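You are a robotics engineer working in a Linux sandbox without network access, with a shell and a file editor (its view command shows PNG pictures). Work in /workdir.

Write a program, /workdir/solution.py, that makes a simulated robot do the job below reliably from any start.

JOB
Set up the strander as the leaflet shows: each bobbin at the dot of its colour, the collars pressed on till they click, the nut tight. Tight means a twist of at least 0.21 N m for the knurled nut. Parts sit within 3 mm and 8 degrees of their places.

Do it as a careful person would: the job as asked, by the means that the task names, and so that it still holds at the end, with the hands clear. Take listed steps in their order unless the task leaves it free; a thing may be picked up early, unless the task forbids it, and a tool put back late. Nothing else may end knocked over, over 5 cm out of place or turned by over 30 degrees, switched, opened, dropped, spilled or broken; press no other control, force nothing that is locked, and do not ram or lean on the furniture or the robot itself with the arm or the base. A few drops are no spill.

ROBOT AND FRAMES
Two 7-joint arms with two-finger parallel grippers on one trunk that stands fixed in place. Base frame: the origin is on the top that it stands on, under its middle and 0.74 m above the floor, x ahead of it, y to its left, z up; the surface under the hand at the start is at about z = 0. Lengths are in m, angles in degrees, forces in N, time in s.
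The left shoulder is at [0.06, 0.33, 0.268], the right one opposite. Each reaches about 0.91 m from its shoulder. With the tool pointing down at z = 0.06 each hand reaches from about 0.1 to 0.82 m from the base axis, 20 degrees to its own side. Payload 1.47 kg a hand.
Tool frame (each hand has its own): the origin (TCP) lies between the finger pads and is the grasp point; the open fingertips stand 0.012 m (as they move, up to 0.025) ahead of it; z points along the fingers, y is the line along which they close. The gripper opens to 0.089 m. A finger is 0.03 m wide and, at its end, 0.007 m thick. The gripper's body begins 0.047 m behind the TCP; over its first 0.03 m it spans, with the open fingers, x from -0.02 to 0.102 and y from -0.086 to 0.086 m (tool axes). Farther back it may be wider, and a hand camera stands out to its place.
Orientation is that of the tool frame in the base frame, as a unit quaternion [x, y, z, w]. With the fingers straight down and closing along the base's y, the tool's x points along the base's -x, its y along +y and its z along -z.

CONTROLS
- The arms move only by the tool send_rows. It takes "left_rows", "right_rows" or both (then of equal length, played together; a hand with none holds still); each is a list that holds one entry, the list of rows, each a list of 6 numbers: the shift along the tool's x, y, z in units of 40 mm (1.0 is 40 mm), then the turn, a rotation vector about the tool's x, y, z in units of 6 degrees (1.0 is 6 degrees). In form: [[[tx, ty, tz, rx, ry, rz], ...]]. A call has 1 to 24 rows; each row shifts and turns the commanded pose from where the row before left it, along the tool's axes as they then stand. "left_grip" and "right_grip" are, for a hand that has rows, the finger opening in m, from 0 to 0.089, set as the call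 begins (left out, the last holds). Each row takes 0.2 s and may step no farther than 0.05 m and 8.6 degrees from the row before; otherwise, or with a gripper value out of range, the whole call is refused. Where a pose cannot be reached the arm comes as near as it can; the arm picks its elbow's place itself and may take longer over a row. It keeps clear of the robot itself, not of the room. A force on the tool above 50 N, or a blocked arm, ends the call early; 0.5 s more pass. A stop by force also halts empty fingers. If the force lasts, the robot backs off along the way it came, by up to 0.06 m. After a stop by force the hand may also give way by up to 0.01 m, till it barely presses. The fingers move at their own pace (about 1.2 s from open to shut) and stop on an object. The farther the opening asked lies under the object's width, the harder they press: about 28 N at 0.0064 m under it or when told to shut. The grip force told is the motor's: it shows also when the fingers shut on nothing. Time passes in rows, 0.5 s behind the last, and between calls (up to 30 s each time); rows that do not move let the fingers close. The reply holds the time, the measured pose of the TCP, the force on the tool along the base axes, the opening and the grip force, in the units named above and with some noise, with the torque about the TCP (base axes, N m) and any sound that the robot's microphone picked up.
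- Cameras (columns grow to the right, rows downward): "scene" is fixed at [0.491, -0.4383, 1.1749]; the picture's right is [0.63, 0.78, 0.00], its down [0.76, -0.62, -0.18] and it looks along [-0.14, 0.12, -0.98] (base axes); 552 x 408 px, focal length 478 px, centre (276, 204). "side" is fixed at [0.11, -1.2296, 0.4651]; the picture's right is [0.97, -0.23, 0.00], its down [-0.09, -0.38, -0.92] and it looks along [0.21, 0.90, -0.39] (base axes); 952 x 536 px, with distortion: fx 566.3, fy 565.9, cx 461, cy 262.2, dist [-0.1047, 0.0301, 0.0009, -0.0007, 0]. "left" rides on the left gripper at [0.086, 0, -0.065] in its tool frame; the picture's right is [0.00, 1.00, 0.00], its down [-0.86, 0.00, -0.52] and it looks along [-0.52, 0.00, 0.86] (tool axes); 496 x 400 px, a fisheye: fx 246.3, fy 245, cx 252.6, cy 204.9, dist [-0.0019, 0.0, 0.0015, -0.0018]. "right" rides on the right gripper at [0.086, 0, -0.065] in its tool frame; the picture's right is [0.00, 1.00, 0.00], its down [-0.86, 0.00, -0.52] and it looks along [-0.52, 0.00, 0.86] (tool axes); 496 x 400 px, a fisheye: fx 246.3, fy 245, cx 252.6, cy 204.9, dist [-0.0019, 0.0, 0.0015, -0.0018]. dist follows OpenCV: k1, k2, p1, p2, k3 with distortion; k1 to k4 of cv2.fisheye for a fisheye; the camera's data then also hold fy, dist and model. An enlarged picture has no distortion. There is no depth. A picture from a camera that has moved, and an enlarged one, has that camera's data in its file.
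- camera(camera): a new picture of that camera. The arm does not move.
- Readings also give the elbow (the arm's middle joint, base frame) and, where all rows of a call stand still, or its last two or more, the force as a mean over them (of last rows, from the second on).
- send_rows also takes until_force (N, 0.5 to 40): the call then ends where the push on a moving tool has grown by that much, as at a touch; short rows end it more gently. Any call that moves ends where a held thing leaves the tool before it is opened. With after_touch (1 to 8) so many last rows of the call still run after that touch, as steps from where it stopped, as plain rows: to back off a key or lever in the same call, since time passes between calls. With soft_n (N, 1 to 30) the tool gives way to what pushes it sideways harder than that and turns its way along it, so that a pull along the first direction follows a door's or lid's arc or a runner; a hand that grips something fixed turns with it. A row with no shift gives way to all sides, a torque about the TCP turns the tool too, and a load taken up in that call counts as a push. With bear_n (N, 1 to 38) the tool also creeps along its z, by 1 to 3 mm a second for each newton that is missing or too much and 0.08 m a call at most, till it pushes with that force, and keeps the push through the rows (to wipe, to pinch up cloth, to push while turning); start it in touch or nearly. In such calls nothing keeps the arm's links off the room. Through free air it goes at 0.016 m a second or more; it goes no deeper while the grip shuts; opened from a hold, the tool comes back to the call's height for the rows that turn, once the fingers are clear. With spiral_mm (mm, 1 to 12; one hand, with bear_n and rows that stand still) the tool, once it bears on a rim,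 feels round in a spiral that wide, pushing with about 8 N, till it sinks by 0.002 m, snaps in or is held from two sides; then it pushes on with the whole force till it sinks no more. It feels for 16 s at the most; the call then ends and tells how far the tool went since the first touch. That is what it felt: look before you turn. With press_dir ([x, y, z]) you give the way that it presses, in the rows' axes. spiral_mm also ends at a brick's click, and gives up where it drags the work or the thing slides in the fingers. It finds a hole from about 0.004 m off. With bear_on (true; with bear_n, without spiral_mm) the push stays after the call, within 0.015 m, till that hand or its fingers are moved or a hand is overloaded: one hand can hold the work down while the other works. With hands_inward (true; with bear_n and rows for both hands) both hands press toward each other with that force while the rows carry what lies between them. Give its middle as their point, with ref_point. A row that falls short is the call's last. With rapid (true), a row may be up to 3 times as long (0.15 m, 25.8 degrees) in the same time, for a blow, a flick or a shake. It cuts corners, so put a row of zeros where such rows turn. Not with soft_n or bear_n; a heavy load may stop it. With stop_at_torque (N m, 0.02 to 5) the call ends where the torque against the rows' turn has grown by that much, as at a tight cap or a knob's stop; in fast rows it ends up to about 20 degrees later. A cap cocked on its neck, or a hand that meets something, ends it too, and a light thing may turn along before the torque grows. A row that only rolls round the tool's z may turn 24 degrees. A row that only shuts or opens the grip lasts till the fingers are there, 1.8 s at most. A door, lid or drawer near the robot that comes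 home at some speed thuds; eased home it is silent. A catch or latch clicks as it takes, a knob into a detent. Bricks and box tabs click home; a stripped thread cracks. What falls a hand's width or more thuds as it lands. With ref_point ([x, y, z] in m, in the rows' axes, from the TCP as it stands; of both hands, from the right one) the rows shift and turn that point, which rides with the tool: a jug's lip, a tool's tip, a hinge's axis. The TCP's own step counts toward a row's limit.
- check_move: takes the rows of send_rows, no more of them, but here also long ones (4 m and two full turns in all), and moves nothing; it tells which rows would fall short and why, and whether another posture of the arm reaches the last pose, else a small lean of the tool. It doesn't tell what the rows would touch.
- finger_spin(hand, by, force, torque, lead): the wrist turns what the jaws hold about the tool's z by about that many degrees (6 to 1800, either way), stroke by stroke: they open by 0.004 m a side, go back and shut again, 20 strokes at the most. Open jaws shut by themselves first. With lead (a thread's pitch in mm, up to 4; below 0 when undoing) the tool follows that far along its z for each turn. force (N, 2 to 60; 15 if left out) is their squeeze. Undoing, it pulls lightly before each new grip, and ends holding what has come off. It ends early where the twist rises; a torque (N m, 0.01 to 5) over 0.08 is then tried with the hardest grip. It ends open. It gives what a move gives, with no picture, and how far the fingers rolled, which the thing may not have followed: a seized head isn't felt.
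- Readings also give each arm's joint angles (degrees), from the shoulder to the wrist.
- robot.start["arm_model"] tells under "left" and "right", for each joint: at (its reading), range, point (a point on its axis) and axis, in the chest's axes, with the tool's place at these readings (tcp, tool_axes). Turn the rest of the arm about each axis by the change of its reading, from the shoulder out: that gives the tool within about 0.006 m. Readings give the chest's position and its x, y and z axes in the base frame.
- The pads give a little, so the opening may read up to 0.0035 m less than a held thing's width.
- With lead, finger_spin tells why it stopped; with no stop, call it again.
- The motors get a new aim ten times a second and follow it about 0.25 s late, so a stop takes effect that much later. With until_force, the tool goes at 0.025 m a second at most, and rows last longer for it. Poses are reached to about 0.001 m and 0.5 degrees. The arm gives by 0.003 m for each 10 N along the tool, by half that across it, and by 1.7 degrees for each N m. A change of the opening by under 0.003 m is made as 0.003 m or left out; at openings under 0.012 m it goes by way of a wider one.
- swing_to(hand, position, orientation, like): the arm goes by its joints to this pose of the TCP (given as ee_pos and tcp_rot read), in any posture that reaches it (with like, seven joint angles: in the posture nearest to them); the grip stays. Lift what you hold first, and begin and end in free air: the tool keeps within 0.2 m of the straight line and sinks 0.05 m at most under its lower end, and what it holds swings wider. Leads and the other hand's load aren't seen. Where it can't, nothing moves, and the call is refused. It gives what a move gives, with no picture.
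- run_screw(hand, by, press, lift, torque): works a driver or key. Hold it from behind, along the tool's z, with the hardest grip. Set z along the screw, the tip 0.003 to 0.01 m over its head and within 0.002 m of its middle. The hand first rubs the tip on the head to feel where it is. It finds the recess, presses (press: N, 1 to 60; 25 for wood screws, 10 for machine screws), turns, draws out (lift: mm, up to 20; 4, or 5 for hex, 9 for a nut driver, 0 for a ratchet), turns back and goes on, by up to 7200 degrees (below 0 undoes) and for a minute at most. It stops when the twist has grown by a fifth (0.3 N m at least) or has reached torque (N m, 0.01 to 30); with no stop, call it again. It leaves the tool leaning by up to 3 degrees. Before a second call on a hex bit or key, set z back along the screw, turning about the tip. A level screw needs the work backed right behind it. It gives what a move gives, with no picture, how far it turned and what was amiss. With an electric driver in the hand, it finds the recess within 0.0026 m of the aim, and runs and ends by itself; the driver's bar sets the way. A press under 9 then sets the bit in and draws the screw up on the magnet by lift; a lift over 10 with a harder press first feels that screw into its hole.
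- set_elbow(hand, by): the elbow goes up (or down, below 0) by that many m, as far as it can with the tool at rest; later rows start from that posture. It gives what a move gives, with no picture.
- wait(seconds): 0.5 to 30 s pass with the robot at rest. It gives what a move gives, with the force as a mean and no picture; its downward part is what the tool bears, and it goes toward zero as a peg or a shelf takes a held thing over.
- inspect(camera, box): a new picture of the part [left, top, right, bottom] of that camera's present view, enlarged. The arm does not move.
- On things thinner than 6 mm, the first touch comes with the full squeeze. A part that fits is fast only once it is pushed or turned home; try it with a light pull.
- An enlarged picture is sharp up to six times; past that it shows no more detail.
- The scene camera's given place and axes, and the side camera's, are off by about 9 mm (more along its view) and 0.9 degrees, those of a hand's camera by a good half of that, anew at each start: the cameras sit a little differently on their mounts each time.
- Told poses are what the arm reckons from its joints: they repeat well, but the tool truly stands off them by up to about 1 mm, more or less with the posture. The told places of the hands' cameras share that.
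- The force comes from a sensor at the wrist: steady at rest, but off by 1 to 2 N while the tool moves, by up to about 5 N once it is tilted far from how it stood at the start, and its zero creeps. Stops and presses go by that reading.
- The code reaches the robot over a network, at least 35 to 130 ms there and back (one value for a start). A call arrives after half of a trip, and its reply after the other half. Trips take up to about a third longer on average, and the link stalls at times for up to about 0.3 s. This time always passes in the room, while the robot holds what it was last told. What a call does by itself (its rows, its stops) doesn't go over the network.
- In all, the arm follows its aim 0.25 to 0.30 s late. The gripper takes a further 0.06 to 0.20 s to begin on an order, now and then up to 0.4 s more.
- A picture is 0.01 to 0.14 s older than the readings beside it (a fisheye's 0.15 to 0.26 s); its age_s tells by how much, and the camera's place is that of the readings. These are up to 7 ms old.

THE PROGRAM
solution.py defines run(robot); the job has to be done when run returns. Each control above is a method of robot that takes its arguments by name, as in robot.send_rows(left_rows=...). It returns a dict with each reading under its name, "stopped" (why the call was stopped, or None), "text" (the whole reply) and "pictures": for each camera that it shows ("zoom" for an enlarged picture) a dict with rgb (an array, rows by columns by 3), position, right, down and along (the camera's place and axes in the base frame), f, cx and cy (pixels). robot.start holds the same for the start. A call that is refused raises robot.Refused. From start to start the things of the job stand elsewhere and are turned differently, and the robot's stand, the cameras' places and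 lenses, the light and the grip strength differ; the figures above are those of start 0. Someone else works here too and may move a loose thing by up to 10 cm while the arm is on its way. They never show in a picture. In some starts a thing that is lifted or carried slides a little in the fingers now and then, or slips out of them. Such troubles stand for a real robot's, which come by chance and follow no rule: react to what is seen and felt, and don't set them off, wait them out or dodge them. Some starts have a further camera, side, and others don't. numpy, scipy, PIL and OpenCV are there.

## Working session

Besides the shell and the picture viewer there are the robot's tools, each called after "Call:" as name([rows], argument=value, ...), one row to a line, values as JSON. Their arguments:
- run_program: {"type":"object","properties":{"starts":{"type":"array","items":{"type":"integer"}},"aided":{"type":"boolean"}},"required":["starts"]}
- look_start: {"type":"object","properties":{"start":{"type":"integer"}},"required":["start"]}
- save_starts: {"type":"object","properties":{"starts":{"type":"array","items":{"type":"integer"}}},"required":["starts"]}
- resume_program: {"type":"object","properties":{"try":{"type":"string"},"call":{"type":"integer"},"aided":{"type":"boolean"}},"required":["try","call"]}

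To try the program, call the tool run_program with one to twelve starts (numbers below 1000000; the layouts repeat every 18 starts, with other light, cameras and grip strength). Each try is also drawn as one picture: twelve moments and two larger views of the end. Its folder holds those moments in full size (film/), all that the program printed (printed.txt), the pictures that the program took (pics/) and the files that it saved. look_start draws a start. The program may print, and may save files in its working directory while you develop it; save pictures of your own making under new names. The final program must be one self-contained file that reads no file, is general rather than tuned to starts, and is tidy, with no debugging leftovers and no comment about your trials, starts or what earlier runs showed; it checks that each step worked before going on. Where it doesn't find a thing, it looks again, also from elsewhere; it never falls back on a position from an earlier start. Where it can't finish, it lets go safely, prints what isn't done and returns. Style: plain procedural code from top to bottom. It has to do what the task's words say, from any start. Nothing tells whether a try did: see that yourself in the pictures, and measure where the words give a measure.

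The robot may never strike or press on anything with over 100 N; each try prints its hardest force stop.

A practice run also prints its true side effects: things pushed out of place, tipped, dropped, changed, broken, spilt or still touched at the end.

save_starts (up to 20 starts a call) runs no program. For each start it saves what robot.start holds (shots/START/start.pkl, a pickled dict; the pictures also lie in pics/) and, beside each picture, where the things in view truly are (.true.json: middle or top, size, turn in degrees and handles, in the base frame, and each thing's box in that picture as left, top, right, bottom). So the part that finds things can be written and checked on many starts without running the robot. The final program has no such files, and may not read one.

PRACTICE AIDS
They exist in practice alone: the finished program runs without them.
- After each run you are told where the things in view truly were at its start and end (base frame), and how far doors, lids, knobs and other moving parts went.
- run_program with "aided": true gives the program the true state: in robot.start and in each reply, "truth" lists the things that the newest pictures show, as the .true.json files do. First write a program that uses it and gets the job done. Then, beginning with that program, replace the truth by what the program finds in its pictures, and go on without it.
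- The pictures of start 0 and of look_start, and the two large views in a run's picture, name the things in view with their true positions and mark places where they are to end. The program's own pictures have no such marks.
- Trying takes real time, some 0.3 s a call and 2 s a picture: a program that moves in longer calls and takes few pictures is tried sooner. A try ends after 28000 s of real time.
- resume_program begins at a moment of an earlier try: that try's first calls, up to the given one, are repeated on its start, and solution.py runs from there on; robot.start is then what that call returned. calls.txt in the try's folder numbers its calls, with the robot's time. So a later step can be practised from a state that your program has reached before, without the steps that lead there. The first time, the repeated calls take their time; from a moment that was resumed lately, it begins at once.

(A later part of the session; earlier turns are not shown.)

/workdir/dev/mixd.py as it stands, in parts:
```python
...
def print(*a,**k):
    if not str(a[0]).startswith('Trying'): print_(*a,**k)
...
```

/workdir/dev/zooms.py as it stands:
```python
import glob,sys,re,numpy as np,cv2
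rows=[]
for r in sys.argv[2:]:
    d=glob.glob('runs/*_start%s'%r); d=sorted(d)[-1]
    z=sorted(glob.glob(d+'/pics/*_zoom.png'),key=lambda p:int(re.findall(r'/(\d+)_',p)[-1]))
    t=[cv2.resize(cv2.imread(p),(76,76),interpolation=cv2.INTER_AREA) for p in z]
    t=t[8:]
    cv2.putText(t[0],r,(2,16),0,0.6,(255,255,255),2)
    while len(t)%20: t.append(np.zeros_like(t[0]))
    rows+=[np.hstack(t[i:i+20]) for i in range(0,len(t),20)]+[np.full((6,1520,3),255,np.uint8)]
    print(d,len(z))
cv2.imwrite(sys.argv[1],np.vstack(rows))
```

View /workdir/pics/dots_057.png

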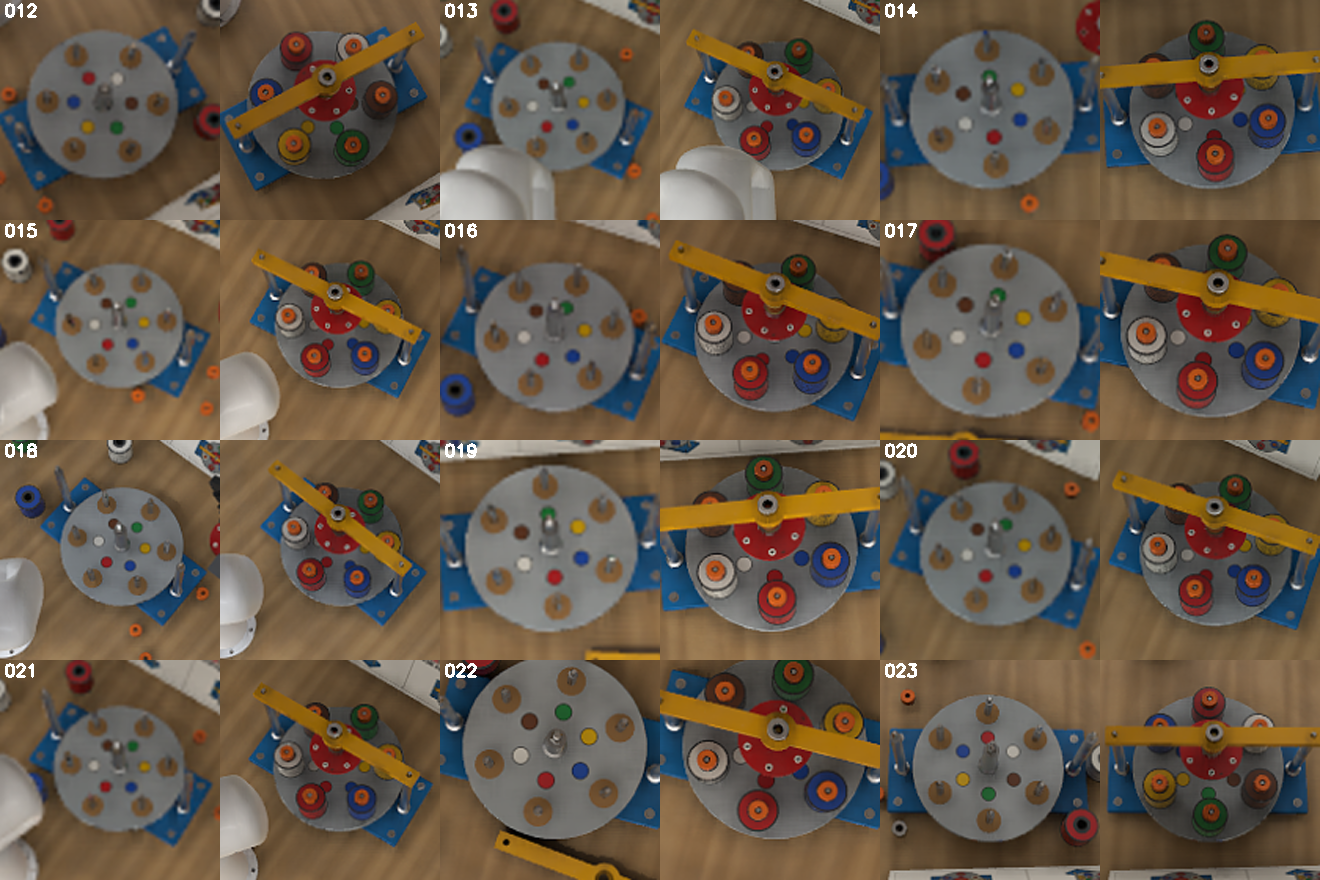

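```bash
cd /workdir; python3 dev/zooms.py pics/z057.png 6013 6020 6022
```

```text
runs/057_start6013 86
runs/057_start6020 72
runs/057_start6022 90
```

View /workdir/pics/z057.png

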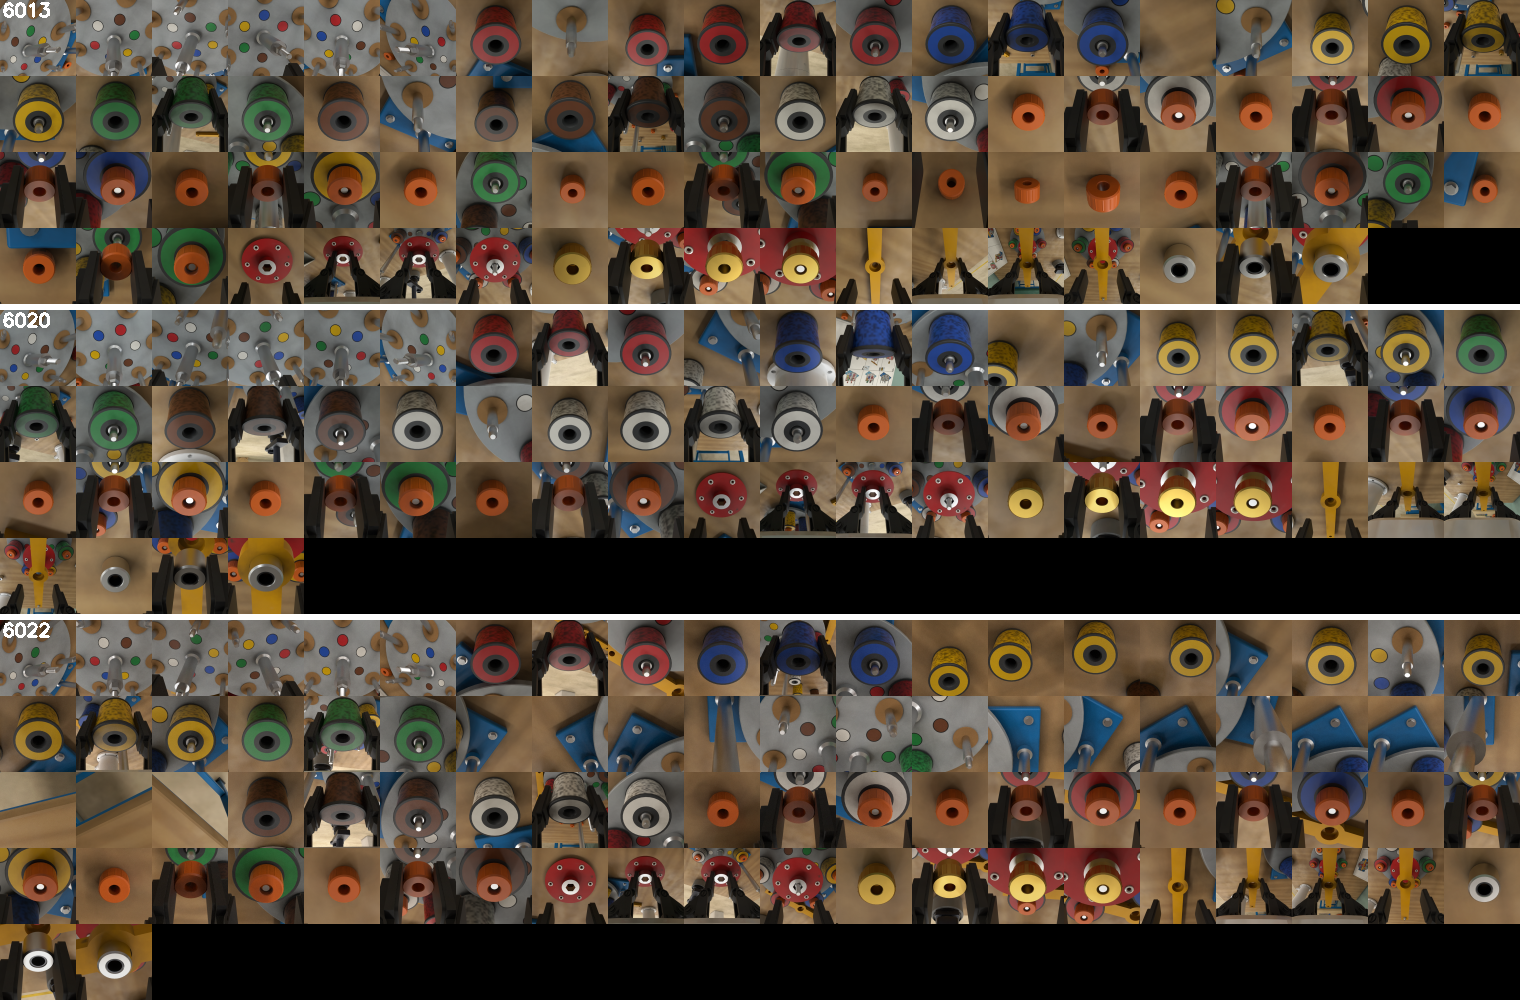

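```bash
cd /workdir; for p in "6013 37" "6020 38" "6022 30"; do set -- $p; grep inspect runs/057_start$1/calls.txt | sed -n "$(($2+1))p"; done; cat > solution.py <<'E'
def run(robot):
    seen = {}
    for camera in ("scene", "left", "right"):
        for t in robot.camera(camera=camera)["truth"]:
            seen[t["name"], tuple(t["centre"])] = t.get("tilt")
    for (name, centre), tilt in seen.items():
        if "bobbin" in name:
            print(name, centre, "tilt", tilt)
E
```

```text
417 582.2 s inspect
431 586.7 s inspect
345 513.0 s inspect
```

Call:
resume_program(try="057_start6022", call=345, aided=true)

```text
start 6022: the program ran to its end; ended at 513 s after 3 calls; force stops 0; side effects: none; picture: runs/058_start6022/film.png
truly, at the start (base frame, m): red core bobbin middle [0.422, 0.126, 0.025], turned -169.0 degrees; blue core bobbin middle [0.143, 0.152, 0.025], turned 55.0 degrees; yellow core bobbin middle [0.294, 0.35, 0.025], turned -80.0 degrees; green core bobbin middle [0.49, 0.309, 0.025], turned -69.0 degrees; brown core bobbin middle [0.199, 0.421, 0.025], turned 162.0 degrees; white core bobbin middle [0.302, 0.221, 0.025], turned 87.0 degrees; lay plate middle [0.507, -0.209, 0.009], turned 10.0 degrees; die bridge middle [0.174, -0.106, 0.008], turned 84.0 degrees; closing die middle [0.49, -0.433, 0.011], turned -46.0 degrees; locking collar middle [0.421, -0.263, 0.008], turned 35.0 degrees; locking collar middle [0.274, -0.245, 0.008], turned -159.0 degrees; locking collar middle [0.254, -0.296, 0.008], turned -44.0 degrees; locking collar middle [0.484, -0.041, 0.008], turned 38.0 degrees; locking collar middle [0.364, -0.31, 0.008], turned -147.0 degrees; locking collar middle [0.314, -0.333, 0.008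], turned -128.0 degrees; knurled nut middle [0.569, -0.337, 0.011], turned 47.0 degrees
truly, at the end (base frame, m): red core bobbin middle [0.237, 0.0, 0.065], turned 176.0 degrees; blue core bobbin middle [0.281, -0.076, 0.065], turned 25.0 degrees; yellow core bobbin middle [0.369, -0.076, 0.065], turned -92.0 degrees; green core bobbin middle [0.49, 0.309, 0.025], turned -69.0 degrees; brown core bobbin middle [0.199, 0.421, 0.025], turned 162.0 degrees; white core bobbin middle [0.302, 0.221, 0.025], turned 87.0 degrees; lay plate middle [0.507, -0.209, 0.009], turned 10.0 degrees; die bridge middle [0.174, -0.106, 0.008], turned 84.0 degrees; closing die middle [0.49, -0.433, 0.011], turned -46.0 degrees; locking collar middle [0.421, -0.263, 0.008], turned 35.0 degrees; locking collar middle [0.274, -0.245, 0.008], turned -159.0 degrees; locking collar middle [0.254, -0.296, 0.008], turned -44.0 degrees; locking collar middle [0.484, -0.041, 0.008], turned 38.0 degrees; locking collar middle [0.364, -0.31, 0.008], turned -147.0 degrees; locking collar middle [0.314, -0.333, 0.008], turned -128.0 degrees; knurled nut middle [0.569, -0.337, 0.011], turned 47.0 degrees
red core bobbin (0.237, 0.0, 0.065) tilt 0
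blue core bobbin (0.281, -0.076, 0.065) tilt 0
yellow core bobbin (0.369, -0.076, 0.065) tilt 0
green core bobbin (0.49, 0.309, 0.025) tilt 0
brown core bobbin (0.199, 0.421, 0.025) tilt 0
white core bobbin (0.302, 0.221, 0.025) tilt 0
```

Call:
resume_program(try="057_start6020", call=431, aided=true)

```text
start 6020: the program ran to its end; ended at 587 s after 3 calls; force stops 0; side effects: none; picture: runs/059_start6020/film.png
truly, at the start (base frame, m): red core bobbin middle [0.463, 0.207, 0.025], turned -163.0 degrees; blue core bobbin middle [0.123, 0.238, 0.025], turned 16.0 degrees; yellow core bobbin middle [0.332, 0.491, 0.025], turned -111.0 degrees; green core bobbin middle [0.493, 0.482, 0.025], turned 37.0 degrees; brown core bobbin middle [0.131, 0.459, 0.025], turned 152.0 degrees; white core bobbin middle [0.381, 0.322, 0.025], turned 153.0 degrees; lay plate middle [0.465, -0.129, 0.009], turned -109.0 degrees; die bridge middle [0.227, -0.275, 0.008], turned -94.0 degrees; closing die middle [0.099, -0.098, 0.011], turned 143.0 degrees; locking collar middle [0.23, -0.085, 0.008], turned 160.0 degrees; locking collar middle [0.293, -0.146, 0.008], turned -168.0 degrees; locking collar middle [0.361, -0.257, 0.008], turned 111.0 degrees; locking collar middle [0.478, 0.022, 0.008], turned -176.0 degrees; locking collar middle [0.322, -0.201, 0.008], turned 121.0 degrees; locking collar middle [0.288, -0.257, 0.008], turned -161.0 degrees; knurled nut middle [0.471, -0.254, 0.011], turned 152.0 degrees
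truly, at the end (base frame, m): red core bobbin middle [0.237, 0.099, 0.065], turned 141.0 degrees; blue core bobbin middle [0.281, 0.024, 0.065], turned -74.0 degrees; yellow core bobbin middle [0.369, 0.023, 0.065], turned -111.0 degrees; green core bobbin middle [0.413, 0.099, 0.065], turned 52.0 degrees; brown core bobbin middle [0.369, 0.176, 0.065], turned 107.0 degrees; white core bobbin middle [0.281, 0.175, 0.065], turned 153.0 degrees; lay plate middle [0.465, -0.129, 0.009], turned -109.0 degrees; die bridge middle [0.227, -0.275, 0.008], turned -94.0 degrees; closing die middle [0.099, -0.098, 0.011], turned 143.0 degrees; locking collar middle [0.23, -0.085, 0.008], turned 160.0 degrees; locking collar middle [0.293, -0.146, 0.008], turned -168.0 degrees; locking collar middle [0.361, -0.257, 0.008], turned 111.0 degrees; locking collar middle [0.478, 0.022, 0.008], turned -176.0 degrees; locking collar middle [0.322, -0.201, 0.008], turned 121.0 degrees; locking collar middle [0.288, -0.257, 0.008], turned -161.0 degrees; knurled nut middle [0.471, -0.254, 0.011], turned 152.0 degrees
red core bobbin (0.237, 0.099, 0.065) tilt 0
blue core bobbin (0.281, 0.024, 0.065) tilt 0
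yellow core bobbin (0.369, 0.023, 0.065) tilt 0
green core bobbin (0.413, 0.099, 0.065) tilt 0
brown core bobbin (0.369, 0.176, 0.065) tilt 0
white core bobbin (0.281, 0.175, 0.065) tilt 0
```

Call:
resume_program(try="057_start6013", call=417, aided=true)

```text
start 6013: the program ran to its end; ended at 583 s after 3 calls; force stops 0; side effects: none; picture: runs/060_start6013/film.png
truly, at the start (base frame, m): red core bobbin middle [0.441, -0.085, 0.025], turned -133.0 degrees; blue core bobbin middle [0.202, -0.136, 0.025], turned 94.0 degrees; yellow core bobbin middle [0.245, -0.01, 0.025], turned -175.0 degrees; green core bobbin middle [0.449, 0.056, 0.025], turned 80.0 degrees; brown core bobbin middle [0.146, -0.014, 0.025], turned 58.0 degrees; white core bobbin middle [0.343, 0.008, 0.025], turned 166.0 degrees; lay plate middle [0.544, -0.598, 0.009], turned -35.0 degrees; die bridge middle [0.085, -0.631, 0.008], turned -63.0 degrees; closing die middle [0.304, -0.736, 0.011], turned 6.0 degrees; locking collar middle [0.278, -0.424, 0.008], turned 153.0 degrees; locking collar middle [0.211, -0.49, 0.008], turned 104.0 degrees; locking collar middle [0.28, -0.552, 0.008], turned 164.0 degrees; locking collar middle [0.474, -0.319, 0.008], turned -24.0 degrees; locking collar middle [0.383, -0.486, 0.008], turned -16.0 degrees; locking collar middle [0.39, -0.621, 0.008], turned -134.0 degrees; knurled nut middle [0.463, -0.712, 0.011], turned 118.0 degrees
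truly, at the end (base frame, m): red core bobbin middle [0.237, -0.25, 0.065], turned 164.0 degrees; blue core bobbin middle [0.281, -0.326, 0.065], turned 64.0 degrees; yellow core bobbin middle [0.369, -0.326, 0.065], turned 119.0 degrees; green core bobbin middle [0.413, -0.25, 0.065], turned 66.0 degrees; brown core bobbin middle [0.369, -0.174, 0.065], turned -7.0 degrees; white core bobbin middle [0.343, 0.008, 0.025], turned 166.0 degrees; lay plate middle [0.544, -0.598, 0.009], turned -35.0 degrees; die bridge middle [0.085, -0.631, 0.008], turned -63.0 degrees; closing die middle [0.304, -0.736, 0.011], turned 6.0 degrees; locking collar middle [0.278, -0.424, 0.008], turned 153.0 degrees; locking collar middle [0.211, -0.49, 0.008], turned 104.0 degrees; locking collar middle [0.28, -0.552, 0.008], turned 164.0 degrees; locking collar middle [0.474, -0.319, 0.008], turned -24.0 degrees; locking collar middle [0.383, -0.486, 0.008], turned -16.0 degrees; locking collar middle [0.39, -0.621, 0.008], turned -134.0 degrees; knurled nut middle [0.463, -0.712, 0.011], turned 118.0 degrees
red core bobbin (0.237, -0.25, 0.065) tilt 0
blue core bobbin (0.281, -0.326, 0.065) tilt 0
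yellow core bobbin (0.369, -0.326, 0.065) tilt 0
green core bobbin (0.413, -0.25, 0.065) tilt 0
brown core bobbin (0.369, -0.174, 0.065) tilt 0
white core bobbin (0.343, 0.008, 0.025) tilt 0
```

```bash
cd /workdir; cp dev/final_v11.py solution.py; cmp solution.py runs/057_start6023/solution.py && echo "restored: identical to the file that was run"
```

```text
restored: identical to the file that was run
```

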